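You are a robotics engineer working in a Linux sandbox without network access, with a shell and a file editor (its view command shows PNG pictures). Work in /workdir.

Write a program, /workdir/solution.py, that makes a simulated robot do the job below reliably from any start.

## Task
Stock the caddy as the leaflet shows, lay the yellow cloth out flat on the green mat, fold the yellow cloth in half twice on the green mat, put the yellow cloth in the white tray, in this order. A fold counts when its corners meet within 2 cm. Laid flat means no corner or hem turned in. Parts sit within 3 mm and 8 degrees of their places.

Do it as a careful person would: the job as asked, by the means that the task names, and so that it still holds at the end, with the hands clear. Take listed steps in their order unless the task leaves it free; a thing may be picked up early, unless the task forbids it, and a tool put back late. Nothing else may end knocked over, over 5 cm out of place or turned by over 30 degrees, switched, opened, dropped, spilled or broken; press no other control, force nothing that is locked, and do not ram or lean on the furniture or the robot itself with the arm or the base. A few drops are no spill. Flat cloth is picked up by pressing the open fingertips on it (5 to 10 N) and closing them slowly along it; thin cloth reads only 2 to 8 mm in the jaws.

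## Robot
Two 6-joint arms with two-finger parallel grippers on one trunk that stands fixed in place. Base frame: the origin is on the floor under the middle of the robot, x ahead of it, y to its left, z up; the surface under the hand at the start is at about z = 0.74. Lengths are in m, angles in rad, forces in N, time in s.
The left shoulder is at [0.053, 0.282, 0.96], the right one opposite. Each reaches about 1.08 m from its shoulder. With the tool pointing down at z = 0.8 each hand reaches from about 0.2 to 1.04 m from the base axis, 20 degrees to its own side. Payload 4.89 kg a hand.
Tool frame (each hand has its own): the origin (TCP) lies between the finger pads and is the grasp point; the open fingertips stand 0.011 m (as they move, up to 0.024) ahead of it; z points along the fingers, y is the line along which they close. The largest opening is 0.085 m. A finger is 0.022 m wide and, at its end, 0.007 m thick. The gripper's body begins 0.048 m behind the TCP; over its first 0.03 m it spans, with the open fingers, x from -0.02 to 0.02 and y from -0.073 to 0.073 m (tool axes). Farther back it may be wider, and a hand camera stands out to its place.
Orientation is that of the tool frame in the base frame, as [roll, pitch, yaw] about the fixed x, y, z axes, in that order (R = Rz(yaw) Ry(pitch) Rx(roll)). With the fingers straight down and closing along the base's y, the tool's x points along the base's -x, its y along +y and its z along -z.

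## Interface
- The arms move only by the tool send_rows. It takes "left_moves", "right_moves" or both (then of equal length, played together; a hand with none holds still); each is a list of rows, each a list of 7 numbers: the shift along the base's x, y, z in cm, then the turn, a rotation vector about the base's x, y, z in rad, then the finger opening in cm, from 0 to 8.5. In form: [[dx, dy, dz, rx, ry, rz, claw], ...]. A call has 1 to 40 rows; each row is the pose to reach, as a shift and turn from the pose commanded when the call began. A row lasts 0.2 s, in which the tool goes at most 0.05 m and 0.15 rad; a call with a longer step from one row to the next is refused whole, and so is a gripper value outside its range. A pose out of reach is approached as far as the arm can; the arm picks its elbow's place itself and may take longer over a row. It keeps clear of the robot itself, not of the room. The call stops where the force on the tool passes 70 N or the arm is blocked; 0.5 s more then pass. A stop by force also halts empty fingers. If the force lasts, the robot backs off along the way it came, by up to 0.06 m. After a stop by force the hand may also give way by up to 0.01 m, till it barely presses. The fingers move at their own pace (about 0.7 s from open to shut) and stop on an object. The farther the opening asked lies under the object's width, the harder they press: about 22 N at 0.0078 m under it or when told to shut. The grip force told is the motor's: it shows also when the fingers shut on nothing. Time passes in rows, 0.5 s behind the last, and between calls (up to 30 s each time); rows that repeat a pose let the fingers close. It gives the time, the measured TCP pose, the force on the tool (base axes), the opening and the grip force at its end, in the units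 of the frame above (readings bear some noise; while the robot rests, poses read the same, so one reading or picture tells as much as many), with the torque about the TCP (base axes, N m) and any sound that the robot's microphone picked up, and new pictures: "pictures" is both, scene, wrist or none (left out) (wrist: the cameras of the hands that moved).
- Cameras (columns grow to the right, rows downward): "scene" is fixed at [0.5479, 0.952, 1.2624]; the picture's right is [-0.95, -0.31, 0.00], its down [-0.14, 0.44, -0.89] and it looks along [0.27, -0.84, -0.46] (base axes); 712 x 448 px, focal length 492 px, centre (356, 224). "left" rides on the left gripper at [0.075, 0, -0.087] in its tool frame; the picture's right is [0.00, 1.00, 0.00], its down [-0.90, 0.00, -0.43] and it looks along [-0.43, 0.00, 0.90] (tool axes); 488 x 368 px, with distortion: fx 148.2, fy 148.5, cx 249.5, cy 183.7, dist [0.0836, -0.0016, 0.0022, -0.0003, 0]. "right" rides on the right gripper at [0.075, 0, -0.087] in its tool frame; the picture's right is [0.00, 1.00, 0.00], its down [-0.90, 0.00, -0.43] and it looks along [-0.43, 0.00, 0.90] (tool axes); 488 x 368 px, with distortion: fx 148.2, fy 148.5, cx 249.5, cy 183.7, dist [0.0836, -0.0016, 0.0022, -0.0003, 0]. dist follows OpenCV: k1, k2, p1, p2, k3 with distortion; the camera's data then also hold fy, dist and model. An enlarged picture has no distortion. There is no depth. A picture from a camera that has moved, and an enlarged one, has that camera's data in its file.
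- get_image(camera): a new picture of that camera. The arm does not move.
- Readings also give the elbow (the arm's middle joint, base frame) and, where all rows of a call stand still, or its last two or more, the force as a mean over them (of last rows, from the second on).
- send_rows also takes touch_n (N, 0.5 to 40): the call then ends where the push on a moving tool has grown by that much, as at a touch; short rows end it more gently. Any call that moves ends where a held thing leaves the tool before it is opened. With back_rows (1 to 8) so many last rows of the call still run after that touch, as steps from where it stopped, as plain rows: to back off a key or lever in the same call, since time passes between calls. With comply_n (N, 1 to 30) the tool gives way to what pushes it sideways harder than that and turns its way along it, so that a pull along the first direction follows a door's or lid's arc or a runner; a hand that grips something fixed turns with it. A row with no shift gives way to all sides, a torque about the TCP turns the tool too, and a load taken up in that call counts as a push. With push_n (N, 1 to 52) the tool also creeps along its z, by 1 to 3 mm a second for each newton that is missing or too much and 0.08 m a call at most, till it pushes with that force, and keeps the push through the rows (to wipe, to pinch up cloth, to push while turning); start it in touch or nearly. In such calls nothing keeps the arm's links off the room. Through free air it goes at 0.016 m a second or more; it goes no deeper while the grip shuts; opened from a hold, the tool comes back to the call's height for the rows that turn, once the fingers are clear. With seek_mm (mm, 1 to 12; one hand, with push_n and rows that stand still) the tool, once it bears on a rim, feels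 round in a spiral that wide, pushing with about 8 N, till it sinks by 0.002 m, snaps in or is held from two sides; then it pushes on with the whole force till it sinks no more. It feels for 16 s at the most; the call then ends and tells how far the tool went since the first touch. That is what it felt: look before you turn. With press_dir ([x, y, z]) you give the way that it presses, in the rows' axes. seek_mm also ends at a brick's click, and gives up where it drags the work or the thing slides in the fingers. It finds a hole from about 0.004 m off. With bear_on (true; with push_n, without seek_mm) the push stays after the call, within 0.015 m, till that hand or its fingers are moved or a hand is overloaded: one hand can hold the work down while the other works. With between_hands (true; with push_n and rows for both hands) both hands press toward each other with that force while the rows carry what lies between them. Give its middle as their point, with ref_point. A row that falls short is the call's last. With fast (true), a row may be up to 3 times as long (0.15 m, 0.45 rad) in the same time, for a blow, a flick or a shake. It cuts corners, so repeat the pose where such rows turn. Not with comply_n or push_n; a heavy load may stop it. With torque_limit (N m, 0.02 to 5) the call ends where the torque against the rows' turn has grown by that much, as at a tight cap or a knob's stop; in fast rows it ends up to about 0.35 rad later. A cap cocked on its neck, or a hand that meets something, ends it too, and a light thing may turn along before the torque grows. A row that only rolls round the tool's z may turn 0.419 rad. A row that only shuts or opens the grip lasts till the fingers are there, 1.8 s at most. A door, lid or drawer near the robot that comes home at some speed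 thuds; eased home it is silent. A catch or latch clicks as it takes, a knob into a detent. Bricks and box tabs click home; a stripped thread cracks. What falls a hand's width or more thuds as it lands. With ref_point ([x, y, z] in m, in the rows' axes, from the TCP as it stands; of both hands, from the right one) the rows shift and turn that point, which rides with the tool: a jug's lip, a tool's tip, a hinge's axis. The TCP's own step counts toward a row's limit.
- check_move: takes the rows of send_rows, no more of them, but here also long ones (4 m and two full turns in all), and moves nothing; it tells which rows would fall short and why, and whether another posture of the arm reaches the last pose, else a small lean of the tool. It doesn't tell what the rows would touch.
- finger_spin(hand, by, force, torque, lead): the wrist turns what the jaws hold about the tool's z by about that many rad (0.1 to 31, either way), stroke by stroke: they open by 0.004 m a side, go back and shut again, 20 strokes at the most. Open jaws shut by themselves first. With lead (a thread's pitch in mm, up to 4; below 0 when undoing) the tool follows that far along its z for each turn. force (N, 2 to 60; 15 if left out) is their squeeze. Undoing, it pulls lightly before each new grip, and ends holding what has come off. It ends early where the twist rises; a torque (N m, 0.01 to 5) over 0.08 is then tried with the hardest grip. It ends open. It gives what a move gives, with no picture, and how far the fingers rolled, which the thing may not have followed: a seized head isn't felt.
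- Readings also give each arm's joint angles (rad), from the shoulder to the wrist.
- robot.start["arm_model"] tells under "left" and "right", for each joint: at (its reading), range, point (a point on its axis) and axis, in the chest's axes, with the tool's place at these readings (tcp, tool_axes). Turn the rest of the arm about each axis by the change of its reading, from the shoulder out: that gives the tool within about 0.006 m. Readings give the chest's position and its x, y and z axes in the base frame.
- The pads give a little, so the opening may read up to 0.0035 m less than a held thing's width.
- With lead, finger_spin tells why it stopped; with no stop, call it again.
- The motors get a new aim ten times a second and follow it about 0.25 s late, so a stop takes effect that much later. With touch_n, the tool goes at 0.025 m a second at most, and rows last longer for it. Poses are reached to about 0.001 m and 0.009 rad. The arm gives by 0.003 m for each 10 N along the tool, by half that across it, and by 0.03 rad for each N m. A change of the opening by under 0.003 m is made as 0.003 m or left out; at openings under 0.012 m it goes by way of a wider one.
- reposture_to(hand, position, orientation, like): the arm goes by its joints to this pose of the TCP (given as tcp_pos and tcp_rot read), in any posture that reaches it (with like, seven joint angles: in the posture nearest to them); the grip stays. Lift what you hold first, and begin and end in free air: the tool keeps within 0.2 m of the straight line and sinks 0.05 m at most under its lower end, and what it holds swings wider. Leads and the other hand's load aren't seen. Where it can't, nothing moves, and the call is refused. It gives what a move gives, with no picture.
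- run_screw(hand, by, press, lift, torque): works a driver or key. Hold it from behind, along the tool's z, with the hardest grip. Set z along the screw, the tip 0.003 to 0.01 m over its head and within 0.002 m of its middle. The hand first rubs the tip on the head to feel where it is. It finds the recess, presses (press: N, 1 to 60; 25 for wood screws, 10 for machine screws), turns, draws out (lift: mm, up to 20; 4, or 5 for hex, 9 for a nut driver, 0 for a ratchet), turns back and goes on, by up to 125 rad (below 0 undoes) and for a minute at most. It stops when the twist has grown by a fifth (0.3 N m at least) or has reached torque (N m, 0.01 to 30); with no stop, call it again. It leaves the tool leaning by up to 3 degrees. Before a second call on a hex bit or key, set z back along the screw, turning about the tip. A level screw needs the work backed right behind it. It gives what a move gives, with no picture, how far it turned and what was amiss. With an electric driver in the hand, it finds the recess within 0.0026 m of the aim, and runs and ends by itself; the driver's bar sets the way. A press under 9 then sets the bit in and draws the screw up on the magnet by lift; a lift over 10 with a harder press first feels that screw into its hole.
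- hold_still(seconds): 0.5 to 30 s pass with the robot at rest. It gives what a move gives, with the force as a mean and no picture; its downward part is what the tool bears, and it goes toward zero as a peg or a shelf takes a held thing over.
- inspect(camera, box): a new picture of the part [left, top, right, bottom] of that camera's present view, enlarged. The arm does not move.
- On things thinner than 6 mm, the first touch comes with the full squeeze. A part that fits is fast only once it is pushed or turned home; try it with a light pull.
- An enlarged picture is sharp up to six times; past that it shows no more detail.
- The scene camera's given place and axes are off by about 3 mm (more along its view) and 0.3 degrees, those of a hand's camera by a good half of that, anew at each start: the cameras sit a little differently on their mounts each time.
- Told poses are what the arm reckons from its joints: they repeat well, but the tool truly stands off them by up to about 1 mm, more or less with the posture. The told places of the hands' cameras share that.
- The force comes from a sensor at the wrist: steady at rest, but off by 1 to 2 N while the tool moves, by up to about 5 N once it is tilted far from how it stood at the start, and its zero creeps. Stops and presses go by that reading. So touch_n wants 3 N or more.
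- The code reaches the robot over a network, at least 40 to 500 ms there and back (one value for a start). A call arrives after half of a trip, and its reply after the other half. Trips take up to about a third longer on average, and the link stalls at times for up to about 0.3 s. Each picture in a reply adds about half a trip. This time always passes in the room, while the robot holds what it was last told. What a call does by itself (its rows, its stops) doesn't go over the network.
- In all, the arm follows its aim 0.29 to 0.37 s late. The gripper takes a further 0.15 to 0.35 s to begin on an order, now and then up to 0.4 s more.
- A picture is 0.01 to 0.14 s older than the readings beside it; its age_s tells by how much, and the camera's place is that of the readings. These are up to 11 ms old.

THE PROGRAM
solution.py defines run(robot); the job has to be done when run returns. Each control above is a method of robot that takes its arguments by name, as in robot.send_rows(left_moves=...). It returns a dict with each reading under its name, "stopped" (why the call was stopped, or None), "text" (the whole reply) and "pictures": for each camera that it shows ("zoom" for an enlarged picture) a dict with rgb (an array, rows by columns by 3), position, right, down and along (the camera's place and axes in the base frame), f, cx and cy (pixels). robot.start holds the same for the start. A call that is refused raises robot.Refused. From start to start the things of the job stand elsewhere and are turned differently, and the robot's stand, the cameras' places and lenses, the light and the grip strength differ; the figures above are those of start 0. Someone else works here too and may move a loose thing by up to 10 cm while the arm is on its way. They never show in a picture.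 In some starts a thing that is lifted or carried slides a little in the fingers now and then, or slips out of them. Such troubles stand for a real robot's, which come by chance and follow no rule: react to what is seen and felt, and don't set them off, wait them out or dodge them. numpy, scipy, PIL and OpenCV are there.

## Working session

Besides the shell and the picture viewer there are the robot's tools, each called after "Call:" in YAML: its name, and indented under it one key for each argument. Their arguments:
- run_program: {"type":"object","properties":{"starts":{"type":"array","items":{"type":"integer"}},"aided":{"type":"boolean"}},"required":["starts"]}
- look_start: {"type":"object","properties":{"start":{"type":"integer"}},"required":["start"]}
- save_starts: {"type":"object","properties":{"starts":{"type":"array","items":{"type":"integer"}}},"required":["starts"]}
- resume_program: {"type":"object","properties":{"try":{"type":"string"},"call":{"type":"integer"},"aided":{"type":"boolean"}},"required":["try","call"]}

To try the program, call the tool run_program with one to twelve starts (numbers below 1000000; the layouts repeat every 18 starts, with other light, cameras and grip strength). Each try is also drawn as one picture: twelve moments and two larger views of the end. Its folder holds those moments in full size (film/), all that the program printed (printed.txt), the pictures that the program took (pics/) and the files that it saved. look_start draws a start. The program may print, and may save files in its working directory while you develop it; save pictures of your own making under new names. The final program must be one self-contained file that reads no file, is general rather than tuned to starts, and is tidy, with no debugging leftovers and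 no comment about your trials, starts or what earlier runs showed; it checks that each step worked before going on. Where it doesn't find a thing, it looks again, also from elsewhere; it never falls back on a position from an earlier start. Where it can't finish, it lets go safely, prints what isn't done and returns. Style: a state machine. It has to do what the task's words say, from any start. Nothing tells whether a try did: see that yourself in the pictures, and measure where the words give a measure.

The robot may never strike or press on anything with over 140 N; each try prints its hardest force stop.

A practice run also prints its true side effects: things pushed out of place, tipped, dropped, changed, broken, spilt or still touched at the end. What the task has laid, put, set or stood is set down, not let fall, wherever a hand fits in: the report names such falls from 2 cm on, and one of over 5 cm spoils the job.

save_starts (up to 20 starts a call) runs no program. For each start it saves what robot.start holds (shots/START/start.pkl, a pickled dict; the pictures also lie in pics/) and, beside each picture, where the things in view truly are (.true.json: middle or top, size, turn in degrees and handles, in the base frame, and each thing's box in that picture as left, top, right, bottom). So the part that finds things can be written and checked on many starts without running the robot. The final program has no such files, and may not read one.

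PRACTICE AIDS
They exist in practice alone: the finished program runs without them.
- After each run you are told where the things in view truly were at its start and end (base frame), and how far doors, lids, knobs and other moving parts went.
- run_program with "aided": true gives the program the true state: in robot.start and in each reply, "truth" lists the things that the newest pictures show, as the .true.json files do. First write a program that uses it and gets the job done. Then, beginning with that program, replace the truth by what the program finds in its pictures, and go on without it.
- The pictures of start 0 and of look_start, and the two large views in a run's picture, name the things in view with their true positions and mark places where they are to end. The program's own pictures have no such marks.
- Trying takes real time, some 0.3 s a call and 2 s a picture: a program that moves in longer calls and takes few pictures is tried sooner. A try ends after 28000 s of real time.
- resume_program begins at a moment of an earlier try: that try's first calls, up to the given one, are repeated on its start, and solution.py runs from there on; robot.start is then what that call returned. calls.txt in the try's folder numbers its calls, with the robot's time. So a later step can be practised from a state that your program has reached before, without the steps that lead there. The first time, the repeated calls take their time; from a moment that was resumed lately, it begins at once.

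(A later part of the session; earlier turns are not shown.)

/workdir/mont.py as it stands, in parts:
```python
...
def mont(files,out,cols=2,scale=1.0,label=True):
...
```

Call:
run_program:
  starts: [112,113,114,115,116,117,118,119,120,121,122,123]

```text
start 112: the program ran to its end; ended at 705 s after 374 calls; force stops 0; side effects: none; picture: runs/064_start112/film.png
truly, at the start (base frame, m): air blower middle [0.719, 0.278, 0.802], turned -97.0 degrees; acetone dropper middle [0.621, 0.379, 0.785], turned -100.0 degrees; alcohol dropper middle [0.65, 0.483, 0.785], turned 34.0 degrees; swab tube middle [0.785, 0.213, 0.787], turned 52.0 degrees; inspection loupe middle [0.705, 0.195, 0.763], turned -122.0 degrees; lens tissue pack middle [0.751, 0.44, 0.771], turned -11.0 degrees; finger cot tub middle [0.765, 0.13, 0.765], turned -42.0 degrees; lens brush middle [0.629, 0.302, 0.786], turned -92.0 degrees; yellow cloth middle [0.708, -0.403, 0.758], its own corners [[0.668, -0.313, 0.741], [0.75, -0.349, 0.743], [0.763, -0.375, 0.75], [0.599, -0.436, 0.741]], 27% lying open; green mat top [0.82, -0.07, 0.742], turned -90.0 degrees; white tray top [1.015, -0.374, 0.744], turned -79.0 degrees
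truly, at the end (base frame, m): air blower middle [0.922, 0.376, 0.81], turned -97.0 degrees; acetone dropper middle [0.921, 0.306, 0.793], turned -101.0 degrees; alcohol dropper middle [0.921, 0.249, 0.793], turned 34.0 degrees; swab tube middle [0.921, 0.195, 0.795], turned 52.0 degrees; inspection loupe middle [0.855, 0.382, 0.771], turned -97.0 degrees; lens tissue pack middle [0.856, 0.308, 0.779], turned -90.0 degrees; finger cot tub middle [0.857, 0.239, 0.773], turned -41.0 degrees; lens brush middle [0.855, 0.19, 0.794], turned -40.0 degrees; yellow cloth middle [1.005, -0.383, 0.749], its own corners [[0.931, -0.314, 0.745], [0.932, -0.318, 0.747], [0.929, -0.316, 0.748], [0.928, -0.328, 0.75]], 25% lying open; green mat top [0.82, -0.07, 0.742], turned -90.0 degrees; white tray top [1.015, -0.374, 0.744], turned -79.0 degrees; cleaning caddy middle [0.89, 0.29, 0.754], turned -90.0 degrees
truly, parts that move: brown mailer right inner wall turns from 90 (shut) to 0 (open) degrees: -0 at the start, -0 to -0 on the way, -0 at the end; brown mailer right wall top turns from 90 (shut) to 0 (open) degrees: -0 at the start, -0 to -0 on the way, -0 at the end; brown mailer right outer wall turns from 90 (shut) to 0 (open) degrees: -0 at the start, -0 to -0 on the way, -0 at the end
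All done.

start 113: the program ran to its end; ended at 684 s after 378 calls; force stops 0; side effects: none; picture: runs/064_start113/film.png
truly, at the start (base frame, m): air blower middle [0.781, 0.209, 0.802], turned -16.0 degrees; acetone dropper middle [0.707, 0.46, 0.785], turned -130.0 degrees; alcohol dropper middle [0.695, 0.191, 0.785], turned 140.0 degrees; swab tube middle [0.823, 0.289, 0.787], turned 0.0 degrees; inspection loupe middle [0.771, 0.308, 0.763], turned -100.0 degrees; lens tissue pack middle [0.785, 0.409, 0.771], turned 47.0 degrees; finger cot tub middle [0.786, 0.14, 0.765], turned -67.0 degrees; lens brush middle [0.689, 0.284, 0.786], turned -109.0 degrees; yellow cloth middle [0.771, -0.395, 0.758], its own corners [[0.725, -0.301, 0.741], [0.796, -0.323, 0.744], [0.807, -0.346, 0.767], [0.696, -0.52, 0.741]], 31% lying open; green mat top [0.87, -0.07, 0.742], turned -90.0 degrees; white tray top [1.092, -0.367, 0.744], turned -68.0 degrees
truly, at the end (base frame, m): air blower middle [0.971, 0.374, 0.81], turned -17.0 degrees; acetone dropper middle [0.971, 0.304, 0.793], turned -86.0 degrees; alcohol dropper middle [0.971, 0.247, 0.793], turned -177.0 degrees; swab tube middle [0.971, 0.194, 0.795], turned 1.0 degrees; inspection loupe middle [0.905, 0.381, 0.771], turned -74.0 degrees; lens tissue pack middle [0.906, 0.308, 0.779], turned 91.0 degrees; finger cot tub middle [0.905, 0.238, 0.773], turned -66.0 degrees; lens brush middle [0.905, 0.19, 0.794], turned -57.0 degrees; yellow cloth middle [1.045, -0.388, 0.75], its own corners [[0.963, -0.335, 0.745], [0.964, -0.335, 0.747], [0.956, -0.335, 0.748], [0.958, -0.343, 0.75]], 26% lying open; green mat top [0.87, -0.07, 0.742], turned -90.0 degrees; white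 tray top [1.056, -0.38, 0.744], turned -67.0 degrees
truly, parts that move: brown mailer right inner wall turns from 90 (shut) to 0 (open) degrees: -0 at the start, -0 to -0 on the way, -0 at the end; brown mailer right wall top turns from 90 (shut) to 0 (open) degrees: -0 at the start, -0 to -0 on the way, -0 at the end; brown mailer right outer wall turns from 90 (shut) to 0 (open) degrees: -0 at the start, -0 to -0 on the way, -0 at the end
All done.

start 114: the program ran to its end; ended at 626 s after 368 calls; force stops 0; side effects: none; picture: runs/064_start114/film.png
truly, at the start (base frame, m): air blower middle [0.932, 0.526, 0.802], turned -87.0 degrees; acetone dropper middle [0.836, 0.424, 0.785], turned 69.0 degrees; alcohol dropper middle [0.761, 0.556, 0.785], turned -146.0 degrees; swab tube middle [0.687, 0.313, 0.787], turned -136.0 degrees; inspection loupe middle [0.747, 0.28, 0.763], turned 89.0 degrees; lens tissue pack middle [0.83, 0.284, 0.771], turned -103.0 degrees; finger cot tub middle [0.745, 0.198, 0.765], turned -87.0 degrees; lens brush middle [0.691, 0.266, 0.786], turned -101.0 degrees; yellow cloth middle [0.766, -0.376, 0.757], its own corners [[0.73, -0.285, 0.746], [0.806, -0.333, 0.743], [0.811, -0.349, 0.77], [0.663, -0.429, 0.741]], 30% lying open; green mat top [0.87, -0.02, 0.742], turned -90.0 degrees; white tray top [1.028, -0.371, 0.744], turned -73.0 degrees; cleaning caddy middle [0.94, 0.34, 0.754], turned -90.0 degrees
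truly, at the end (base frame, m): air blower middle [0.971, 0.425, 0.81], turned -79.0 degrees; acetone dropper middle [0.971, 0.354, 0.793], turned 112.0 degrees; alcohol dropper middle [0.971, 0.297, 0.793], turned -103.0 degrees; swab tube middle [0.971, 0.244, 0.795], turned -138.0 degrees; inspection loupe middle [0.906, 0.431, 0.771], turned 111.0 degrees; lens tissue pack middle [0.907, 0.357, 0.779], turned -90.0 degrees; finger cot tub middle [0.906, 0.289, 0.773], turned -88.0 degrees; lens brush middle [0.907, 0.239, 0.794], turned -52.0 degrees; yellow cloth middle [1.01, -0.371, 0.749], its own corners [[0.946, -0.305, 0.745], [0.948, -0.306, 0.747], [0.928, -0.304, 0.745], [0.933, -0.315, 0.748]], 27% lying open; green mat top [0.87, -0.02, 0.742], turned -90.0 degrees; white tray top [1.026, -0.374, 0.744], turned -74.0 degrees
truly, parts that move: brown mailer right inner wall turns from 90 (shut) to 0 (open) degrees: -0 at the start, -0 to -0 on the way, -0 at the end; brown mailer right lid wing turns from 90 (shut) to 0 (open) degrees: 0 at the start, 0 to 0 on the way, 0 at the end; brown mailer right wall top turns from 90 (shut) to 0 (open) degrees: -0 at the start, -0 to -0 on the way, -0 at the end; brown mailer right outer wall turns from 90 (shut) to 0 (open) degrees: -0 at the start, -0 to -0 on the way, -0 at the end; brown mailer right back ear turns from 90 (shut) to 0 (open) degrees: 0 at the start, 0 to 0 on the way, 0 at the end
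All done.

start 115: the program ran to its end; ended at 1017 s after 625 calls; force stops 0; side effects: none; picture: runs/064_start115/film.png
truly, at the start (base frame, m): air blower middle [0.815, 0.31, 0.802], turned -40.0 degrees; acetone dropper middle [0.798, 0.562, 0.785], turned 101.0 degrees; alcohol dropper middle [0.81, 0.221, 0.785], turned -75.0 degrees; swab tube middle [0.708, 0.237, 0.787], turned 93.0 degrees; inspection loupe middle [0.735, 0.331, 0.763], turned 83.0 degrees; lens tissue pack middle [0.808, 0.402, 0.771], turned 130.0 degrees; finger cot tub middle [0.704, 0.493, 0.765], turned 166.0 degrees; lens brush middle [0.803, 0.462, 0.786], turned -96.0 degrees; yellow cloth middle [0.773, -0.378, 0.759], its own corners [[0.745, -0.283, 0.741], [0.819, -0.326, 0.743], [0.809, -0.346, 0.771], [0.672, -0.433, 0.741]], 25% lying open; green mat top [0.87, -0.02, 0.742], turned -90.0 degrees; white tray top [1.007, -0.346, 0.744], turned -83.0 degrees
truly, at the end (base frame, m): air blower middle [0.972, 0.425, 0.81], turned -40.0 degrees; acetone dropper middle [0.972, 0.355, 0.793], turned 144.0 degrees; alcohol dropper middle [0.973, 0.299, 0.793], turned -32.0 degrees; swab tube middle [0.973, 0.244, 0.795], turned 93.0 degrees; inspection loupe middle [0.906, 0.431, 0.771], turned 109.0 degrees; lens tissue pack middle [0.907, 0.358, 0.779], turned 90.0 degrees; finger cot tub middle [0.908, 0.288, 0.773], turned -135.0 degrees; lens brush middle [0.907, 0.239, 0.794], turned -43.0 degrees; yellow cloth middle [0.998, -0.349, 0.748], its own corners [[0.929, -0.275, 0.746], [0.927, -0.278, 0.745], [0.931, -0.282, 0.752], [0.93, -0.276, 0.748]], 25% lying open; green mat top [0.87, -0.02, 0.742], turned -90.0 degrees;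 white tray top [1.007, -0.346, 0.744], turned -83.0 degrees
truly, parts that move: brown mailer right inner wall turns from 90 (shut) to 0 (open) degrees: -0 at the start, -0 to -0 on the way, -0 at the end; brown mailer right wall top turns from 90 (shut) to 0 (open) degrees: -0 at the start, -0 to -0 on the way, -0 at the end; brown mailer right outer wall turns from 90 (shut) to 0 (open) degrees: -0 at the start, -0 to -0 on the way, -0 at the end; brown mailer right back ear turns from 90 (shut) to 0 (open) degrees: 0 at the start, 0 to 0 on the way, 0 at the end
check_flat: a corner is turned in
third_corner: the third corner doesn't trail open
All done.

start 116: the program ran to its end; ended at 629 s after 366 calls; force stops 0; side effects: none; picture: runs/064_start116/film.png
truly, at the start (base frame, m): air blower middle [0.771, 0.219, 0.802], turned -117.0 degrees; acetone dropper middle [0.771, 0.43, 0.785], turned -159.0 degrees; alcohol dropper middle [0.758, 0.141, 0.785], turned -93.0 degrees; swab tube middle [0.733, 0.493, 0.787], turned -97.0 degrees; inspection loupe middle [0.654, 0.203, 0.763], turned -70.0 degrees; lens tissue pack middle [0.618, 0.311, 0.771], turned 104.0 degrees; finger cot tub middle [0.683, 0.374, 0.765], turned -55.0 degrees; lens brush middle [0.764, 0.288, 0.786], turned -69.0 degrees; yellow cloth middle [0.733, -0.369, 0.759], its own corners [[0.694, -0.279, 0.741], [0.772, -0.318, 0.742], [0.783, -0.343, 0.754], [0.63, -0.43, 0.741]], 28% lying open; green mat top [0.82, -0.07, 0.742], turned -90.0 degrees; white tray top [0.958, -0.396, 0.744], turned -89.0 degrees
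truly, at the end (base frame, m): air blower middle [0.921, 0.374, 0.81], turned -115.0 degrees; acetone dropper middle [0.922, 0.306, 0.793], turned -160.0 degrees; alcohol dropper middle [0.921, 0.249, 0.793], turned -89.0 degrees; swab tube middle [0.921, 0.195, 0.795], turned -97.0 degrees; inspection loupe middle [0.855, 0.383, 0.771], turned -42.0 degrees; lens tissue pack middle [0.857, 0.309, 0.779], turned 90.0 degrees; finger cot tub middle [0.856, 0.238, 0.773], turned -4.0 degrees; lens brush middle [0.856, 0.191, 0.794], turned -18.0 degrees; yellow cloth middle [0.95, -0.402, 0.749], its own corners [[0.885, -0.323, 0.745], [0.887, -0.325, 0.747], [0.884, -0.324, 0.748], [0.882, -0.336, 0.754]], 25% lying open; green mat top [0.82, -0.07, 0.742], turned -90.0 degrees; white tray top [0.958, -0.396, 0.744], turned -89.0 degrees; cleaning caddy middle [0.89, 0.29, 0.754], turned -90.0 degrees
truly, parts that move: brown mailer right inner wall turns from 90 (shut) to 0 (open) degrees: -0 at the start, -0 to -0 on the way, -0 at the end; brown mailer right wall top turns from 90 (shut) to 0 (open) degrees: -0 at the start, -0 to -0 on the way, -0 at the end; brown mailer right outer wall turns from 90 (shut) to 0 (open) degrees: -0 at the start, -0 to -0 on the way, -0 at the end
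All done.

start 117: the program ran to its end; ended at 586 s after 357 calls; force stops 0; side effects: none; picture: runs/064_start117/film.png
truly, at the start (base frame, m): air blower middle [0.709, 0.272, 0.802], turned 57.0 degrees; acetone dropper middle [0.805, 0.45, 0.785], turned -109.0 degrees; alcohol dropper middle [0.752, 0.354, 0.785], turned 64.0 degrees; swab tube middle [0.7, 0.594, 0.787], turned 168.0 degrees; inspection loupe middle [0.832, 0.269, 0.763], turned 149.0 degrees; lens tissue pack middle [0.827, 0.598, 0.771], turned 101.0 degrees; finger cot tub middle [0.727, 0.415, 0.765], turned 109.0 degrees; lens brush middle [0.819, 0.521, 0.786], turned -87.0 degrees; yellow cloth middle [0.787, -0.271, 0.758], its own corners [[0.751, -0.176, 0.741], [0.821, -0.203, 0.743], [0.835, -0.226, 0.755], [0.692, -0.365, 0.741]], 26% lying open; green mat top [0.87, 0.03, 0.742], turned -90.0 degrees; white tray top [1.056, -0.307, 0.744], turned -88.0 degrees
truly, at the end (base frame, m): air blower middle [0.971, 0.476, 0.81], turned 57.0 degrees; acetone dropper middle [0.971, 0.406, 0.793], turned -83.0 degrees; alcohol dropper middle [0.971, 0.349, 0.793], turned 107.0 degrees; swab tube middle [0.972, 0.295, 0.795], turned -150.0 degrees; inspection loupe middle [0.905, 0.484, 0.771], turned 174.0 degrees; lens tissue pack middle [0.905, 0.409, 0.779], turned 90.0 degrees; finger cot tub middle [0.905, 0.339, 0.773], turned 162.0 degrees; lens brush middle [0.904, 0.291, 0.794], turned -36.0 degrees; yellow cloth middle [1.055, -0.303, 0.749], its own corners [[1.019, -0.209, 0.745], [1.02, -0.211, 0.747], [1.015, -0.207, 0.748], [1.012, -0.219, 0.752]], 26% lying open; green mat top [0.87, 0.03, 0.742], turned -90.0 degrees; white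 tray top [1.05, -0.309, 0.744], turned -90.0 degrees
truly, parts that move: brown mailer right inner wall turns from 90 (shut) to 0 (open) degrees: -0 at the start, -0 to -0 on the way, -0 at the end; brown mailer right back ear turns from 90 (shut) to 0 (open) degrees: 0 at the start, 0 to 0 on the way, 0 at the end; brown mailer right lid wing turns from 90 (shut) to 0 (open) degrees: 0 at the start, 0 to 0 on the way, 0 at the end; brown mailer right wall top turns from 90 (shut) to 0 (open) degrees: -0 at the start, -0 to -0 on the way, -0 at the end; brown mailer right outer wall turns from 90 (shut) to 0 (open) degrees: -0 at the start, -0 to -0 on the way, -0 at the end
All done.

start 118: the program ran to its end; ended at 1895 s after 1085 calls; force stops 0; side effects: none; picture: runs/064_start118/film.png
truly, at the start (base frame, m): air blower middle [0.734, 0.259, 0.802], turned 102.0 degrees; acetone dropper middle [0.725, 0.153, 0.785], turned 93.0 degrees; alcohol dropper middle [0.834, 0.199, 0.785], turned -170.0 degrees; swab tube middle [0.687, 0.407, 0.787], turned 177.0 degrees; inspection loupe middle [0.82, 0.273, 0.763], turned -50.0 degrees; lens tissue pack middle [0.787, 0.384, 0.771], turned 70.0 degrees; finger cot tub middle [0.778, 0.156, 0.765], turned -6.0 degrees; lens brush middle [0.678, 0.325, 0.786], turned -95.0 degrees; yellow cloth middle [0.754, -0.436, 0.761], its own corners [[0.717, -0.351, 0.748], [0.794, -0.381, 0.741], [0.807, -0.393, 0.754], [0.671, -0.487, 0.741]], 24% lying open; green mat top [0.87, -0.07, 0.742], turned -90.0 degrees; white tray top [0.981, -0.402, 0.744], turned -92.0 degrees
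truly, at the end (base frame, m): air blower middle [0.971, 0.376, 0.81], turned 102.0 degrees; acetone dropper middle [0.971, 0.306, 0.793], turned 137.0 degrees; alcohol dropper middle [0.971, 0.249, 0.793], turned -127.0 degrees; swab tube middle [0.971, 0.195, 0.795], turned 177.0 degrees; inspection loupe middle [0.905, 0.382, 0.771], turned -24.0 degrees; lens tissue pack middle [0.905, 0.308, 0.779], turned 90.0 degrees; finger cot tub middle [0.905, 0.239, 0.773], turned 45.0 degrees; lens brush middle [0.905, 0.191, 0.794], turned -44.0 degrees; yellow cloth middle [0.84, 0.006, 0.75], its own corners [[0.799, 0.041, 0.749], [1.038, 0.066, 0.745], [0.763, 0.003, 0.743], [0.674, -0.064, 0.761]], 51% lying open; green mat top [0.87, -0.07, 0.742], turned -90.0 degrees; white tray top [0.981, -0.402, 0.744], turned -92.0 degrees
truly, parts that move: brown mailer right inner wall turns from 90 (shut) to 0 (open) degrees: -0 at the start, -0 to -0 on the way, -0 at the end; brown mailer right wall top turns from 90 (shut) to 0 (open) degrees: -0 at the start, -0 to -0 on the way, -0 at the end
first_corner: the cloth hangs bunched
even_corners: the corners have come apart
first_corner: the cloth doesn't show
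second_corner: the cloth hangs bunched
pick_up: the pinch raised no ridge
pick_up: the pinch raised no ridge
first_corner: the cloth hangs bunched
first_corner: the cloth hangs bunched
check_flat: the cloth doesn't lie as it should
check_flat: the cloth doesn't lie as it should
check_flat: the cloth doesn't lie as it should
second_corner: the second corner doesn't trail open
Not done: laying the cloth out flat, folding it twice, putting it in the tray

start 119: the program ran to its end; ended at 728 s after 377 calls; force stops 0; side effects: none; picture: runs/064_start119/film.png
truly, at the start (base frame, m): air blower middle [0.764, 0.437, 0.802], turned 108.0 degrees; acetone dropper middle [0.629, 0.471, 0.785], turned 69.0 degrees; alcohol dropper middle [0.787, 0.182, 0.785], turned 60.0 degrees; swab tube middle [0.779, 0.236, 0.787], turned -88.0 degrees; inspection loupe middle [0.695, 0.23, 0.763], turned -20.0 degrees; lens tissue pack middle [0.693, 0.56, 0.771], turned 158.0 degrees; finger cot tub middle [0.676, 0.358, 0.765], turned 23.0 degrees; lens brush middle [0.747, 0.302, 0.786], turned -121.0 degrees; yellow cloth middle [0.703, -0.34, 0.759], its own corners [[0.666, -0.254, 0.741], [0.743, -0.28, 0.744], [0.758, -0.297, 0.752], [0.592, -0.385, 0.741]], 25% lying open; green mat top [0.82, -0.02, 0.742], turned -90.0 degrees; white tray top [0.976, -0.361, 0.744], turned -105.0 degrees; cleaning caddy middle [0.89, 0.34, 0.754], turned -90.0 degrees; white tray middle [0.976, -0.361, 0.752], turned -105.0 degrees
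truly, at the end (base frame, m): air blower middle [0.922, 0.426, 0.81], turned 104.0 degrees; acetone dropper middle [0.921, 0.355, 0.793], turned 69.0 degrees; alcohol dropper middle [0.921, 0.298, 0.793], turned 60.0 degrees; swab tube middle [0.922, 0.244, 0.795], turned -89.0 degrees; inspection loupe middle [0.856, 0.432, 0.771], turned 6.0 degrees; lens tissue pack middle [0.856, 0.357, 0.779], turned 90.0 degrees; finger cot tub middle [0.856, 0.288, 0.773], turned 24.0 degrees; lens brush middle [0.857, 0.239, 0.794], turned -71.0 degrees; yellow cloth middle [0.966, -0.363, 0.748], its own corners [[0.927, -0.268, 0.745], [0.929, -0.268, 0.747], [0.93, -0.268, 0.748], [0.931, -0.298, 0.75]], 26% lying open; green mat top [0.82, -0.02, 0.742], turned -90.0 degrees; white tray top [0.976, -0.361, 0.744], turned -105.0 degrees; cleaning caddy middle [0.89, 0.34, 0.754], turned -90.0 degrees
truly, parts that move: brown mailer right inner wall turns from 90 (shut) to 0 (open) degrees: -0 at the start, -0 to -0 on the way, -0 at the end; brown mailer right wall top turns from 90 (shut) to 0 (open) degrees: -0 at the start, -0 to -0 on the way, -0 at the end; brown mailer right outer wall turns from 90 (shut) to 0 (open) degrees: -0 at the start, -0 to -0 on the way, -0 at the end
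All done.

start 120: the program ran to its end; ended at 750 s after 408 calls; force stops 0; side effects: none; picture: runs/064_start120/film.png
truly, at the start (base frame, m): air blower middle [0.679, 0.272, 0.802], turned 70.0 degrees; acetone dropper middle [0.778, 0.231, 0.785], turned -68.0 degrees; alcohol dropper middle [0.637, 0.196, 0.785], turned -85.0 degrees; swab tube middle [0.749, 0.386, 0.787], turned 45.0 degrees; inspection loupe middle [0.746, 0.445, 0.763], turned -90.0 degrees; lens tissue pack middle [0.773, 0.527, 0.771], turned -158.0 degrees; finger cot tub middle [0.688, 0.181, 0.765], turned 7.0 degrees; lens brush middle [0.686, 0.385, 0.786], turned -54.0 degrees; yellow cloth middle [0.72, -0.392, 0.758], its own corners [[0.67, -0.303, 0.747], [0.749, -0.299, 0.741], [0.777, -0.355, 0.747], [0.67, -0.495, 0.741]], 28% lying open; green mat top [0.82, -0.02, 0.742], turned -90.0 degrees; white tray top [0.992, -0.363, 0.744], turned -79.0 degrees; cleaning caddy middle [0.89, 0.34, 0.754], turned -90.0 degrees
truly, at the end (base frame, m): air blower middle [0.921, 0.424, 0.81], turned 68.0 degrees; acetone dropper middle [0.92, 0.356, 0.793], turned -68.0 degrees; alcohol dropper middle [0.92, 0.298, 0.793], turned -85.0 degrees; swab tube middle [0.921, 0.244, 0.795], turned 45.0 degrees; inspection loupe middle [0.855, 0.432, 0.771], turned -66.0 degrees; lens tissue pack middle [0.856, 0.358, 0.779], turned -90.0 degrees; finger cot tub middle [0.854, 0.289, 0.773], turned 99.0 degrees; lens brush middle [0.853, 0.239, 0.794], turned -1.0 degrees; yellow cloth middle [0.99, -0.368, 0.751], its own corners [[0.913, -0.299, 0.747], [0.926, -0.306, 0.747], [0.924, -0.302, 0.745], [0.913, -0.309, 0.757]], 26% lying open; green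 mat top [0.82, -0.02, 0.742], turned -90.0 degrees; white tray top [0.992, -0.363, 0.744], turned -79.0 degrees; cleaning caddy middle [0.889, 0.34, 0.754], turned -91.0 degrees
truly, parts that move: brown mailer right inner wall turns from 90 (shut) to 0 (open) degrees: -0 at the start, -0 to -0 on the way, -0 at the end; brown mailer right wall top turns from 90 (shut) to 0 (open) degrees: -0 at the start, -0 to -0 on the way, -0 at the end; brown mailer right outer wall turns from 90 (shut) to 0 (open) degrees: -0 at the start, -0 to -0 on the way, -0 at the end
put: stopped in row 8 (left hand): the held thing left the tool; the commanded pose is now the measured one
All done.

start 121: the program ran to its end; ended at 653 s after 385 calls; force stops 0; side effects: none; picture: runs/064_start121/film.png
truly, at the start (base frame, m): air blower middle [0.806, 0.394, 0.802], turned -130.0 degrees; acetone dropper middle [0.722, 0.611, 0.785], turned -41.0 degrees; alcohol dropper middle [0.688, 0.271, 0.785], turned -43.0 degrees; swab tube middle [0.787, 0.563, 0.787], turned -155.0 degrees; inspection loupe middle [0.791, 0.263, 0.763], turned -55.0 degrees; lens tissue pack middle [0.879, 0.571, 0.771], turned 177.0 degrees; finger cot tub middle [0.716, 0.395, 0.765], turned -154.0 degrees; lens brush middle [0.817, 0.481, 0.786], turned -117.0 degrees; yellow cloth middle [0.781, -0.27, 0.76], its own corners [[0.754, -0.182, 0.741], [0.827, -0.222, 0.742], [0.833, -0.233, 0.752], [0.67, -0.313, 0.741]], 24% lying open; green mat top [0.87, 0.03, 0.742], turned -90.0 degrees; white tray top [1.002, -0.316, 0.744], turned -107.0 degrees
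truly, at the end (base frame, m): air blower middle [0.972, 0.475, 0.81], turned -129.0 degrees; acetone dropper middle [0.972, 0.405, 0.793], turned 2.0 degrees; alcohol dropper middle [0.971, 0.347, 0.793], turned 0.0 degrees; swab tube middle [0.972, 0.295, 0.795], turned -111.0 degrees; inspection loupe middle [0.905, 0.482, 0.771], turned -29.0 degrees; lens tissue pack middle [0.907, 0.409, 0.779], turned 90.0 degrees; finger cot tub middle [0.906, 0.339, 0.773], turned -155.0 degrees; lens brush middle [0.906, 0.289, 0.794], turned -66.0 degrees; yellow cloth middle [1.004, -0.313, 0.752], its own corners [[0.992, -0.212, 0.752], [0.995, -0.22, 0.749], [0.993, -0.214, 0.746], [0.982, -0.225, 0.752]], 25% lying open; green mat top [0.87, 0.03, 0.742], turned -90.0 degrees; white tray top [1.002, -0.316, 0.744], turned -107.0 degrees
truly, parts that move: brown mailer right inner wall turns from 90 (shut) to 0 (open) degrees: -0 at the start, -0 to -0 on the way, -0 at the end; brown mailer right back ear turns from 90 (shut) to 0 (open) degrees: 0 at the start, 0 to 0 on the way, 0 at the end; brown mailer right lid wing turns from 90 (shut) to 0 (open) degrees: 0 at the start, 0 to 0 on the way, 0 at the end
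put: the caddy isn't where it was
All done.

start 122: the program ran to its end; ended at 716 s after 378 calls; force stops 0; side effects: none; picture: runs/064_start122/film.png
truly, at the start (base frame, m): air blower middle [0.647, 0.483, 0.802], turned -121.0 degrees; acetone dropper middle [0.803, 0.476, 0.785], turned 111.0 degrees; alcohol dropper middle [0.703, 0.154, 0.785], turned 174.0 degrees; swab tube middle [0.786, 0.225, 0.787], turned -109.0 degrees; inspection loupe middle [0.64, 0.284, 0.763], turned -9.0 degrees; lens tissue pack middle [0.684, 0.221, 0.771], turned 13.0 degrees; finger cot tub middle [0.731, 0.372, 0.765], turned -57.0 degrees; lens brush middle [0.642, 0.35, 0.786], turned -96.0 degrees; yellow cloth middle [0.713, -0.432, 0.759], its own corners [[0.677, -0.341, 0.752], [0.752, -0.339, 0.741], [0.762, -0.392, 0.765], [0.614, -0.478, 0.741]], 28% lying open; green mat top [0.82, -0.07, 0.742], turned -90.0 degrees; white tray top [0.988, -0.386, 0.744], turned -69.0 degrees; cleaning caddy middle [0.89, 0.29, 0.754], turned -90.0 degrees
truly, at the end (base frame, m): air blower middle [0.921, 0.375, 0.81], turned -121.0 degrees; acetone dropper middle [0.92, 0.305, 0.793], turned 111.0 degrees; alcohol dropper middle [0.921, 0.249, 0.793], turned 174.0 degrees; swab tube middle [0.921, 0.195, 0.795], turned -109.0 degrees; inspection loupe middle [0.856, 0.383, 0.771], turned 20.0 degrees; lens tissue pack middle [0.855, 0.308, 0.779], turned 90.0 degrees; finger cot tub middle [0.854, 0.238, 0.773], turned -15.0 degrees; lens brush middle [0.856, 0.189, 0.794], turned -44.0 degrees; yellow cloth middle [0.986, -0.384, 0.753], its own corners [[0.91, -0.315, 0.745], [0.921, -0.315, 0.747], [0.918, -0.314, 0.748],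 [0.918, -0.326, 0.75]], 23% lying open; green mat top [0.82, -0.07, 0.742], turned -90.0 degrees; white tray top [0.988, -0.386, 0.744], turned -69.0 degrees; cleaning caddy middle [0.889, 0.29, 0.754], turned -90.0 degrees
truly, parts that move: brown mailer right inner wall turns from 90 (shut) to 0 (open) degrees: -0 at the start, -0 to -0 on the way, -0 at the end; brown mailer right wall top turns from 90 (shut) to 0 (open) degrees: -0 at the start, -0 to -0 on the way, -0 at the end; brown mailer right outer wall turns from 90 (shut) to 0 (open) degrees: -0 at the start, -0 to -0 on the way, -0 at the end; brown mailer right back ear turns from 90 (shut) to 0 (open) degrees: 0 at the start, 0 to 0 on the way, 0 at the end
take: the inspection loupe has moved
All done.

start 123: the program ran to its end; ended at 2006 s after 1161 calls; force stops 0; side effects: none; picture: runs/064_start123/film.png
truly, at the start (base frame, m): air blower middle [0.759, 0.368, 0.802], turned 1.0 degrees; acetone dropper middle [0.714, 0.24, 0.785], turned -163.0 degrees; alcohol dropper middle [0.642, 0.5, 0.785], turned -103.0 degrees; swab tube middle [0.651, 0.339, 0.787], turned 159.0 degrees; inspection loupe middle [0.78, 0.459, 0.763], turned -40.0 degrees; lens tissue pack middle [0.708, 0.457, 0.771], turned -65.0 degrees; finger cot tub middle [0.777, 0.255, 0.765], turned -57.0 degrees; lens brush middle [0.633, 0.414, 0.786], turned -116.0 degrees; yellow cloth middle [0.731, -0.31, 0.759], its own corners [[0.7, -0.223, 0.749], [0.776, -0.261, 0.741], [0.789, -0.271, 0.763], [0.63, -0.357, 0.741]], 27% lying open; green mat top [0.82, -0.02, 0.742], turned -90.0 degrees; white tray top [0.974, -0.36, 0.744], turned -95.0 degrees; cleaning caddy middle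 [0.89, 0.34, 0.754], turned -90.0 degrees
truly, at the end (base frame, m): air blower middle [0.921, 0.425, 0.81], turned 4.0 degrees; acetone dropper middle [0.922, 0.356, 0.793], turned -162.0 degrees; alcohol dropper middle [0.921, 0.299, 0.793], turned -103.0 degrees; swab tube middle [0.921, 0.245, 0.795], turned 158.0 degrees; inspection loupe middle [0.856, 0.431, 0.771], turned -14.0 degrees; lens tissue pack middle [0.857, 0.359, 0.779], turned -90.0 degrees; finger cot tub middle [0.856, 0.287, 0.773], turned -6.0 degrees; lens brush middle [0.857, 0.239, 0.794], turned -64.0 degrees; yellow cloth middle [0.724, -0.009, 0.746], its own corners [[0.87, 0.053, 0.757], [0.871, 0.056, 0.744], [0.579, 0.065, 0.741], [0.585, 0.033, 0.749]], 49% lying open; green mat top [0.82, -0.02, 0.742], turned -90.0 degrees; white tray top [0.974, -0.36, 0.744], turned -95.0 degrees; cleaning caddy middle [0.89, 0.34, 0.754], turned -90.0 degrees
truly, parts that move: brown mailer right inner wall turns from 90 (shut) to 0 (open) degrees: -0 at the start, -0 to -0 on the way, -0 at the end; brown mailer right wall top turns from 90 (shut) to 0 (open) degrees: -0 at the start, -0 to -0 on the way, -0 at the end; brown mailer right outer wall turns from 90 (shut) to 0 (open) degrees: -0 at the start, -0 to -0 on the way, -0 at the end; brown mailer right back ear turns from 90 (shut) to 0 (open) degrees: 0 at the start, 0 to 0 on the way, 0 at the end
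fold_twice: the cloth doesn't lie as it should
first_corner: the cloth hangs bunched
second_corner: the second corner doesn't trail open
pick_up: stopped in row 2 (right hand): the held thing left the tool; the commanded pose is now the measured one
fold_twice: the cloth doesn't lie as it should
first_corner: the cloth hangs bunched
first_corner: the cloth hangs bunched
second_corner: the second corner doesn't trail open
first_corner: no corner trails open
fold_twice: the cloth doesn't lie as it should
Not done: laying the cloth out flat, folding it twice, putting it in the tray
```

```bash
cd /workdir; for s in 114 119 118 123; do echo == $s; ls runs/064_start$s/pics | wc -l; ls runs/064_start$s/pics | tail -12 | tr '\n' ' '; echo; done; tail -40 runs/064_start119/calls.txt; cat mont.py
```

```text
== 114
172
379_zoom.json 379_zoom.png 396_zoom.json 396_zoom.png 398_zoom.json 398_zoom.png 405_zoom.json 405_zoom.png 412_zoom.json 412_zoom.png 414_zoom.json 414_zoom.png 
== 119
180
395_zoom.json 395_zoom.png 398_zoom.json 398_zoom.png 415_zoom.json 415_zoom.png 417_zoom.json 417_zoom.png 423_zoom.json 423_zoom.png 425_zoom.json 425_zoom.png 
== 118
398
947_zoom.json 947_zoom.png 969_zoom.json 969_zoom.png 972_zoom.json 972_zoom.png 975_zoom.json 975_zoom.png 978_zoom.json 978_zoom.png 981_zoom.json 981_zoom.png 
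== 123
494
980_zoom.json 980_zoom.png 986_zoom.json 986_zoom.png 989_zoom.json 989_zoom.png 992_zoom.json 992_zoom.png 995_zoom.json 995_zoom.png 998_zoom.json 998_zoom.png 
338 634.2 s send_rows
339 636.2 s send_rows
340 638.2 s send_rows
341 640.0 s send_rows
342 641.4 s send_rows
343 644.6 s send_rows
344 648.5 s send_rows
345 652.1 s send_rows
346 652.4 s inspect
347 654.0 s send_rows
348 654.4 s inspect
349 657.8 s send_rows
350 660.6 s send_rows
351 660.9 s inspect
352 667.1 s send_rows
353 669.1 s send_rows
354 671.5 s send_rows
355 673.7 s send_rows
356 676.8 s send_rows
357 679.4 s send_rows
358 688.5 s send_rows
359 691.5 s send_rows
360 693.5 s send_rows
361 695.1 s send_rows
362 699.2 s send_rows
363 701.6 s send_rows
364 703.1 s send_rows
365 705.3 s send_rows
366 705.7 s inspect
367 708.3 s send_rows
368 708.6 s inspect
369 711.3 s send_rows
370 713.4 s send_rows
371 718.2 s send_rows
372 719.6 s send_rows
373 721.6 s send_rows
374 722.0 s inspect
375 724.2 s send_rows
376 724.6 s inspect
377 727.5 s send_rows
import sys,cv2,numpy as np
def mont(files,out,cols=2,scale=1.0,label=True):
    ims=[]
    for f in files:
        im=cv2.imread(f) if isinstance(f,str) else f
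        im=cv2.resize(im,None,fx=scale,fy=scale,interpolation=cv2.INTER_CUBIC if scale>1 else cv2.INTER_AREA)
        if label and isinstance(f,str): cv2.putText(im,f.split('/')[-1][:-4],(4,14),0,0.5,(0,0,255),1)
        ims.append(im)
    h=max(i.shape[0] for i in ims); w=max(i.shape[1] for i in ims)
    rows=(len(ims)+cols-1)//cols
    M=np.zeros((rows*h,cols*w,3),np.uint8)
    for k,im in enumerate(ims):
        M[k//cols*h:k//cols*h+im.shape[0],k%cols*w:k%cols*w+im.shape[1]]=im
    cv2.imwrite(out,M)
if __name__=='__main__':
    mont(sys.argv[4:],sys.argv[1],int(sys.argv[2]),float(sys.argv[3]))
```

```bash
cd /workdir && grep -n "^class \|^def \|    def " solution.py | sed -n 1,200p | awk -F: '{printf "%s:%s | ", $1, $2} END {print ""}' | cut -c1-6000; sed -n '/^class Outline/,/^class Hands/p' solution.py
```

```text
27:class Failure(Exception) | 33:def vec(*values) | 37:def at(xy, z) | 41:def length(v) | 45:def unit(v) | 49:def heading(angle) | 53:def bearing(v) | 57:def across(v) | 61:def wrap(angle, period=2 * math.pi) | 65:def turn(rotvec) | 69:def turn_between(a, b) | 73:def box_points(low, high, *levels) | 77:def plan_grid(low, high, z, cell) | 82:def tool(yaw=0.0, pitch=0.0) | 87:def leaned(rot, toward, angle) | 92:def resting_place(hand) | 96:def fingertip(opening) | 101:def finger_hull(opening) | 110:def hand_hull(opening) | 124:class View | 127:    def __init__(self, picture) | 135:    def pixels(self, points) | 148:    def rays(self, pixels) | 154:    def on_level(self, pixels, z) | 158:    def sample(self, points, layer=None) | 163:    def shifted(self, error) | 170:class Chart | 173:    def __init__(self, view, low, high, z, cell=0.001) | 178:    def outline(self, mask) | 188:class Rig | 193:    def __init__(self, robot) | 205:    def pos(self, hand) |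 208:    def rot(self, hand) | 211:    def width(self, hand) | 214:    def force(self, hand) | 217:    def wrist(self, hand, pos, rot) | 226:    def joints(self, hand, pos, rot) | 238:    def reaches(self, hand, pos, rot) | 243:    def within_reach(self, hand, pos, rot) | 251:    def move(self, step=0.045, swing=0.13, grip_step=1.0, hold=0, **options) | 281:    def insist(self, **orders) | 288:    def learn_colours(self) | 293:    def camera(self, hand) | 300:    def zoom(self, hand, points) | 320:class Palette | 333:    def __init__(self) | 336:    def learn(self, view, side) | 343:    def tint(self, rgb) | 347:    def shares(self, rgb) | 367:class Item | 374:    def __init__(self, name, colour, pocket, grip, width, bands, section=CIRCLE) | 389:    def yaw(self) | 393:    def upright(self) | 397:    def middle(self) | 400:    def rings(self, profile, foot, frame) | 404:    def points(self) | 407:    def posts(self) | 416:    def closing(self) | 420:    def thin_side(self) | 423:    def widths(self, level, reach) | 428:    def holds(self) | 434:    def votes(self, views, points, probes) | 441:    def search(self, views, others, fallen_near) | 460:    def match(self, view, foot, frame) | 479:    def refine(self, views, middle, frame, freedoms, effort) | 481:        def pose(values) | 486:        def misfit(values) | 495:    def share(self, *views) | 500:    def fit(self, *views) | 511:    def fit_fallen(self, views) | 531:    def reversed(self, middle, frame) | 535:    def print_level(self, views, middle, frame) | 547:def cleaning_set() | 549:    def dropper(name, colour, y) | 574:class Caddy | 577:    def __init__(self, items, palette) | 581:    def pocket(self, item) | 584:    def seat(self, item) | 587:    def enter(self, item) | 591:    def corners(self, margin) | 594: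    def covers(self, points, margin) | 598:    def responses(self, chart, items) | 615:    def search(self, view) | 626:    def rings(self, view) | 637:    def settle(self, rings) | 646:class Stocking | 655:    def __init__(self, rig) | 664:    def missing(self) | 667:    def go(self, pos, yaw=None, pitch=None, opening=None, **options) | 683:    def rise(self, above=0.0) | 690:    def free_spot(self) | 693:    def room(self, tcps, rots, opening, beside) | 708:    def grip_point(self, item, foot, rot) | 714:    def plan_grip(self, item) | 736:    def fallen_point(self, item, level, rot) | 743:    def fallen_grips(self, item) | 759:    def plan_turn(self, item) | 777:    def calibrate(self) | 788:        def misfit(x) | 799:    def begin(self) | 804:    def look_from(self, x, y) | 808:    def survey(self) | 834:    def examine(self) | 856:    def locate(self) | 881:    def grasp(self, tcp, width) | 891:    def take(self) | 905:    def put(self) | 909:        def holding(z) | 912:        def foot_z() | 941:    def turn_up(self) | 959:    def nudge(self) | 980:    def holds(self) | 983:    def set_down(self, yaw, pitch) | 995:    def let_go(self, play) | 1000:    def inspect(self) | 1011:    def recover(self) | 1033:def find_mat(view, palette) | 1048:class Tray | 1051:    def __init__(self, view, palette, low, high) | 1073:    def outside(self, points) | 1078:def fit_line(points) | 1086:def crossing(p, a, q, b) | 1090:class Outline | 1093:    def __init__(self, chart, palette) | 1111:    def stray_edge(self) | 1116:    def inner_edge(self, tip, outward, along) | 1129:    def line(self, index, way, first, last) | 1133:    def gap(self, point) | 1136:    def corners(self) | 1143:    def corner_near(self, point) | 1147:class Corner | 1150:    def __init__(self, outline, index)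 | 1159:class Sheet | 1164:    def __init__(self, outline, yaw=0.0) | 1182:    def insets(self, end, side) | 1189:    def shortfall(self, end, side) | 1196:class Hands | 1203:    def __init__(self, rig) | 1210:    def tip(self, hand) | 1213:    def holds(self, hand) | 1216:    def least_lean(self, hand, tip, rot) | 1224:    def pose(self, hand, tip, rot, opening=None) | 1231:    def move(self, **orders) | 1244:    def go(self, **orders) | 1251:    def swivel(self, hand, place, yaw, opening=None) | 1257:    def park(self, hand) | 1261:    def look(self, hand, place, pitch, low, high) | 1267:    def outline(self, hand, place, pitch, low, high, level=MAT_Z + 0.001) | 1271:    def scrape(self, hands, openings, force) | 1277:    def pinch(self, **spots) | 1289:    def drag(self, hand, spot, shift) | 1297:    def ease(self, hand, rim, inset) | 1307:    def unfurl(self, hand, corner, outward) | 1311:        def mark(run, height) | 1319:    def take_overhang(self, edge, splay=0.0, comb=0.0, **spots) | 1324:        def orientation(hand, lean) | 1327:        def pose(hand, lean, gap, z, opening) | 1332:        def lower_finger(*marks, **options) | 1348:    def join(self, *inward) | 1354:    def pair(self, *marks, turned=0.0, **options) | 1361:    def stretch(self, mark, limit) | 1363:        def tension() | 1374:    def release(self, *hands, opening=0.02) | 1381:class ClothWork | 1389:    def __init__(self, rig) | 1395
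class Outline:
    """The cloth's outer edge seen from above: a point for each millimetre, counterclockwise."""

    def __init__(self, chart, palette):
        red, blue, light = cv2.split(palette.tint(chart.rgb))
        yellow = (blue < -0.35) & (abs(red - 0.16) < 0.28) & (light > -1.9)
        edge = chart.outline(ndimage.binary_opening(yellow))
        self.area = 0 if edge is None else cv2.contourArea(np.float32(edge), oriented=True)
        if abs(self.area) < 0.004:
            raise Failure("the cloth doesn't show")
        edge = ndimage.gaussian_filter1d(edge if self.area > 0 else edge[::-1], 1.0, axis=0, mode="wrap")
        run = np.r_[0, np.cumsum(np.linalg.norm(np.roll(edge, -1, 0) - edge, axis=1))]
        marks = np.arange(0, run[-1], 0.001)
        self.points = np.stack([np.interp(marks, run[:-1], values, period=run[-1]) for values in edge.T], 1)
        self.area = abs(self.area)
        self.middle = cv2.convexHull(np.float32(self.points))[:, 0].mean(0).astype(float)
        self.chart, self.light = chart, light
        inside = np.zeros(light.shape, np.uint8)
        cv2.fillPoly(inside, [np.int32((self.points - chart.low)[:, ::-1] / chart.cell)], 1)
        self.depth = ndimage.distance_transform_edt(inside) * chart.cell

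    def stray_edge(self):
        """Whether the edge of a layer shows farther in than the corners of a fold may be apart."""
        steepness = ndimage.gaussian_gradient_magnitude(self.light, 1.2)[self.depth > 0.019]
        return np.count_nonzero(steepness > 0.07) > 30

    def inner_edge(self, tip, outward, along):
        """How far behind a corner's tip the top layer ends. Its edge runs about `along` and shades the layer below."""
        rise = np.dstack(np.gradient(ndimage.gaussian_filter(self.light, 0.6))) @ -outward * (self.depth > 0.003)
        slants, insets = np.arange(-0.2, 0.13, 0.04), np.arange(0, 0.04, 0.0005)
        slant, inset, run = np.meshgrid(slants, insets, np.arange(-0.02, 0.02, 0.001), indexing="ij")
        lines = tip - (inset + slant * run)[..., None] * outward - (0.035 + run)[..., None] * along
        cells = np.moveaxis(lines - self.chart.low, -1, 0) / self.chart.cell
        scores = ndimage.map_coordinates(rise, cells, order=1).mean(2)
        best = scores.max(0)
        least = np.maximum(0.012 + 0.8 * insets, 0.25 * best.max())     # farther in, wrinkles cast shade too
        peaks = (best == ndimage.maximum_filter1d(best, 9)) & (best > least)
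        return (insets - 0.03 * slants[scores.argmax(0)])[peaks].max(initial=0)

    def line(self, index, way, first, last):
        """The line through the stretch that lies from `first` to `last` mm past a point."""
        return fit_line(self.points[(index + way * np.arange(first, last)) % len(self.points)])

    def gap(self, point):
        return float(np.linalg.norm(self.points - point, axis=1).min())

    def corners(self):
        ahead, behind = (np.roll(self.points, shift, 0) - self.points for shift in (-15, 15))
        sine = ahead[:, 0] * behind[:, 1] - ahead[:, 1] * behind[:, 0]
        angle = np.arctan2(sine, (ahead * behind).sum(1)) % (2 * math.pi)
        sharpest = (angle == ndimage.minimum_filter1d(angle, 31, mode="wrap")) & (angle <= max(2.4, angle.min()))
        return [Corner(self, index) for index in np.flatnonzero(sharpest)]

    def corner_near(self, point):
        return min(self.corners(), key=lambda corner: length(corner.tip - point))


class Corner:
    """A point of an outline. Its flaw tells how unlike a true corner of the cloth it is."""

    def __init__(self, outline, index):
        (p, a, rough_a), (q, b, rough_b) = (outline.line(index, way, 5, 32) for way in (1, -1))
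        self.index = index
        self.angle = math.acos(np.clip(a @ b, -1, 1))
        self.tip = crossing(p, a, q, b) if math.sin(self.angle) > 0.3 else outline.points[index]
        self.blunt = outline.gap(self.tip)
        self.flaw = abs(self.angle - QUARTER) / 0.15 + self.blunt / 0.0015 + (rough_a + rough_b) / 0.0006


class Sheet:
    """An outline taken as four sides. Corners go by (1 far or -1 near, 1 left or -1 right)."""

    ROUND = ((1, -1), (1, 1), (-1, 1), (-1, -1))

    def __init__(self, outline, yaw=0.0):
        self.outline = outline
        box = cv2.boxPoints(cv2.minAreaRect(np.float32(outline.points))).astype(float)
        box = sorted(box, key=lambda p: wrap(bearing(p - box.mean(0)) - yaw - QUARTER))
        marks = [np.linalg.norm(outline.points - p, axis=1).argmin() for p in box]
        runs = [(b - a) % len(outline.points) for a, b in zip(marks, np.roll(marks, -1))]
        if min(runs) < 60:
            raise Failure("the cloth doesn't lie square")
        sides = [outline.line(mark, 1, run // 8, run - run // 8) for mark, run in zip(marks, runs)]
        tips = [crossing(*sides[k - 1][:2], *sides[k][:2]) for k in range(4)]
        self.corner = dict(zip(self.ROUND, tips))
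        self.middle = np.mean(tips, 0)
        self.lengths = np.linalg.norm(np.roll(tips, -1, 0) - tips, axis=1)     # far, left, near, right
        self.rough = max(scatter for _, _, scatter in sides)
        self.gap = {key: outline.gap(tip) for key, tip in self.corner.items()}
        self.angle = {key: outline.corner_near(tip).angle for key, tip in self.corner.items()}
        self.turned_in = [key for key in self.ROUND if self.gap[key] > 0.014 or self.angle[key] > 1.95]

    def insets(self, end, side):
        """The steps along the two sides from the top layer's corner to that of the others, the longer one first."""
        tip = self.corner[end, side]
        ways = unit(tip - self.corner[-end, side]), unit(tip - self.corner[end, -side])
        steps = [self.outline.inner_edge(tip, *pair) * pair[0] for pair in (ways, ways[::-1])]
        return sorted(steps, key=length, reverse=True)

    def shortfall(self, end, side):
        """How far the top layer ends short of the others at a corner."""
        return length(sum(self.insets(end, side))) - self.gap[end, side] / 2


# ---------------------------------------------------------------- handling cloth

class Hands:
```

```bash
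cd /workdir && python3 - <<'E'
import glob,mont,re
def zs(s): return sorted(glob.glob(f'runs/064_start{s}/pics/*_zoom.png'),key=lambda f:int(f.split('/')[-1].split('_')[0]))
mont.mont(zs(119)[-6:]+zs(114)[-6:],'tmp/m.png',4,0.75)
import cv2
print(cv2.imread('tmp/m.png').shape)
for s in (118,123): print(s,[f.split('/')[-1][:-9] for f in zs(s)])
E
```

```text
(837, 1464, 3)
118 ['005', '007', '010', '012', '015', '018', '020', '024', '031', '038', '041', '042', '045', '052', '059', '062', '063', '066', '073', '080', '083', '084', '087', '094', '101', '103', '104', '108', '114', '121', '123', '124', '127', '133', '140', '142', '143', '147', '152', '159', '162', '163', '166', '172', '178', '181', '184', '187', '190', '192', '205', '212', '224', '226', '238', '242', '247', '250', '256', '259', '262', '265', '269', '274', '277', '280', '284', '287', '310', '314', '336', '363', '365', '385', '387', '405', '407', '410', '427', '429', '435', '437', '449', '458', '460', '472', '475', '478', '481', '484', '487', '507', '517', '519', '536', '538', '554', '556', '568', '577', '579', '591', '594', '597', '600', '605', '608', '611', '614', '629', '632', '635', '638', '649', '651', '662', '665', '668', '671', '674', '701', '704', '707', '710', '713', '716', '719', '744', '771', '773', '775', '777', '783', '785', '796', '799', '802', '805', '808', '812', '815', '839', '842', '845', '848', '851', '854', '879', '904', '906', '908', '910', '916', '918', '929', '932', '935', '938', '941', '944', '947', '969', '972', '975', '978', '981', '1006', '1009', '1012', '1015', '1018', '1044', '1046', '1048', '1050', '1056', '1058', '1070', '1073', '1076', '1079', '1082', '1085', '1088', '1091', '1094', '1114', '1117', '1120', '1123', '1126', '1129', '1132', '1135']
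123 ['005', '007', '010', '012', '015', '018', '020', '024', '031', '038', '041', '042', '045', '052', '059', '062', '063', '066', '073', '080', '083', '084', '087', '094', '101', '103', '105', '108', '114', '121', '123', '125', '128', '134', '141', '143', '144', '148', '153', '162', '164', '165', '168', '174', '181', '183', '186', '190', '192', '194', '207', '210', '213', '216', '219', '223', '239', '242', '245', '248', '251', '254', '257', '261', '264', '288', '291', '294', '297', '300', '303', '306', '309', '332', '359', '361', '381', '383', '385', '388', '394', '396', '408', '411', '414', '417', '422', '426', '429', '432', '437', '440', '443', '446', '452', '455', '458', '461', '466', '469', '473', '476', '479', '489', '491', '503', '506', '509', '512', '515', '518', '540', '551', '553', '567', '569', '580', '584', '587', '590', '593', '596', '599', '602', '608', '611', '614', '617', '620', '623', '627', '646', '649', '652', '655', '658', '661', '665', '668', '671', '674', '695', '698', '702', '705', '708', '711', '714', '717', '720', '746', '748', '767', '769', '771', '773', '780', '782', '793', '796', '799', '810', '812', '823', '833', '835', '847', '850', '853', '856', '859', '862', '865', '871', '874', '877', '880', '884', '908', '927', '929', '940', '943', '946', '949', '952', '955', '961', '964', '967', '970', '974', '977', '980', '986', '989', '992', '995', '998', '1001', '1007', '1010', '1013', '1016', '1019', '1022', '1025', '1032', '1035', '1038', '1041', '1044', '1047', '1050', '1062', '1064', '1075', '1078', '1081', '1084', '1088', '1110', '1113', '1116', '1119', '1122', '1125', '1128', '1151', '1154', '1157', '1160', '1163', '1166', '1169', '1172', '1198', '1200', '1220', '1222', '1224', '1226']
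```

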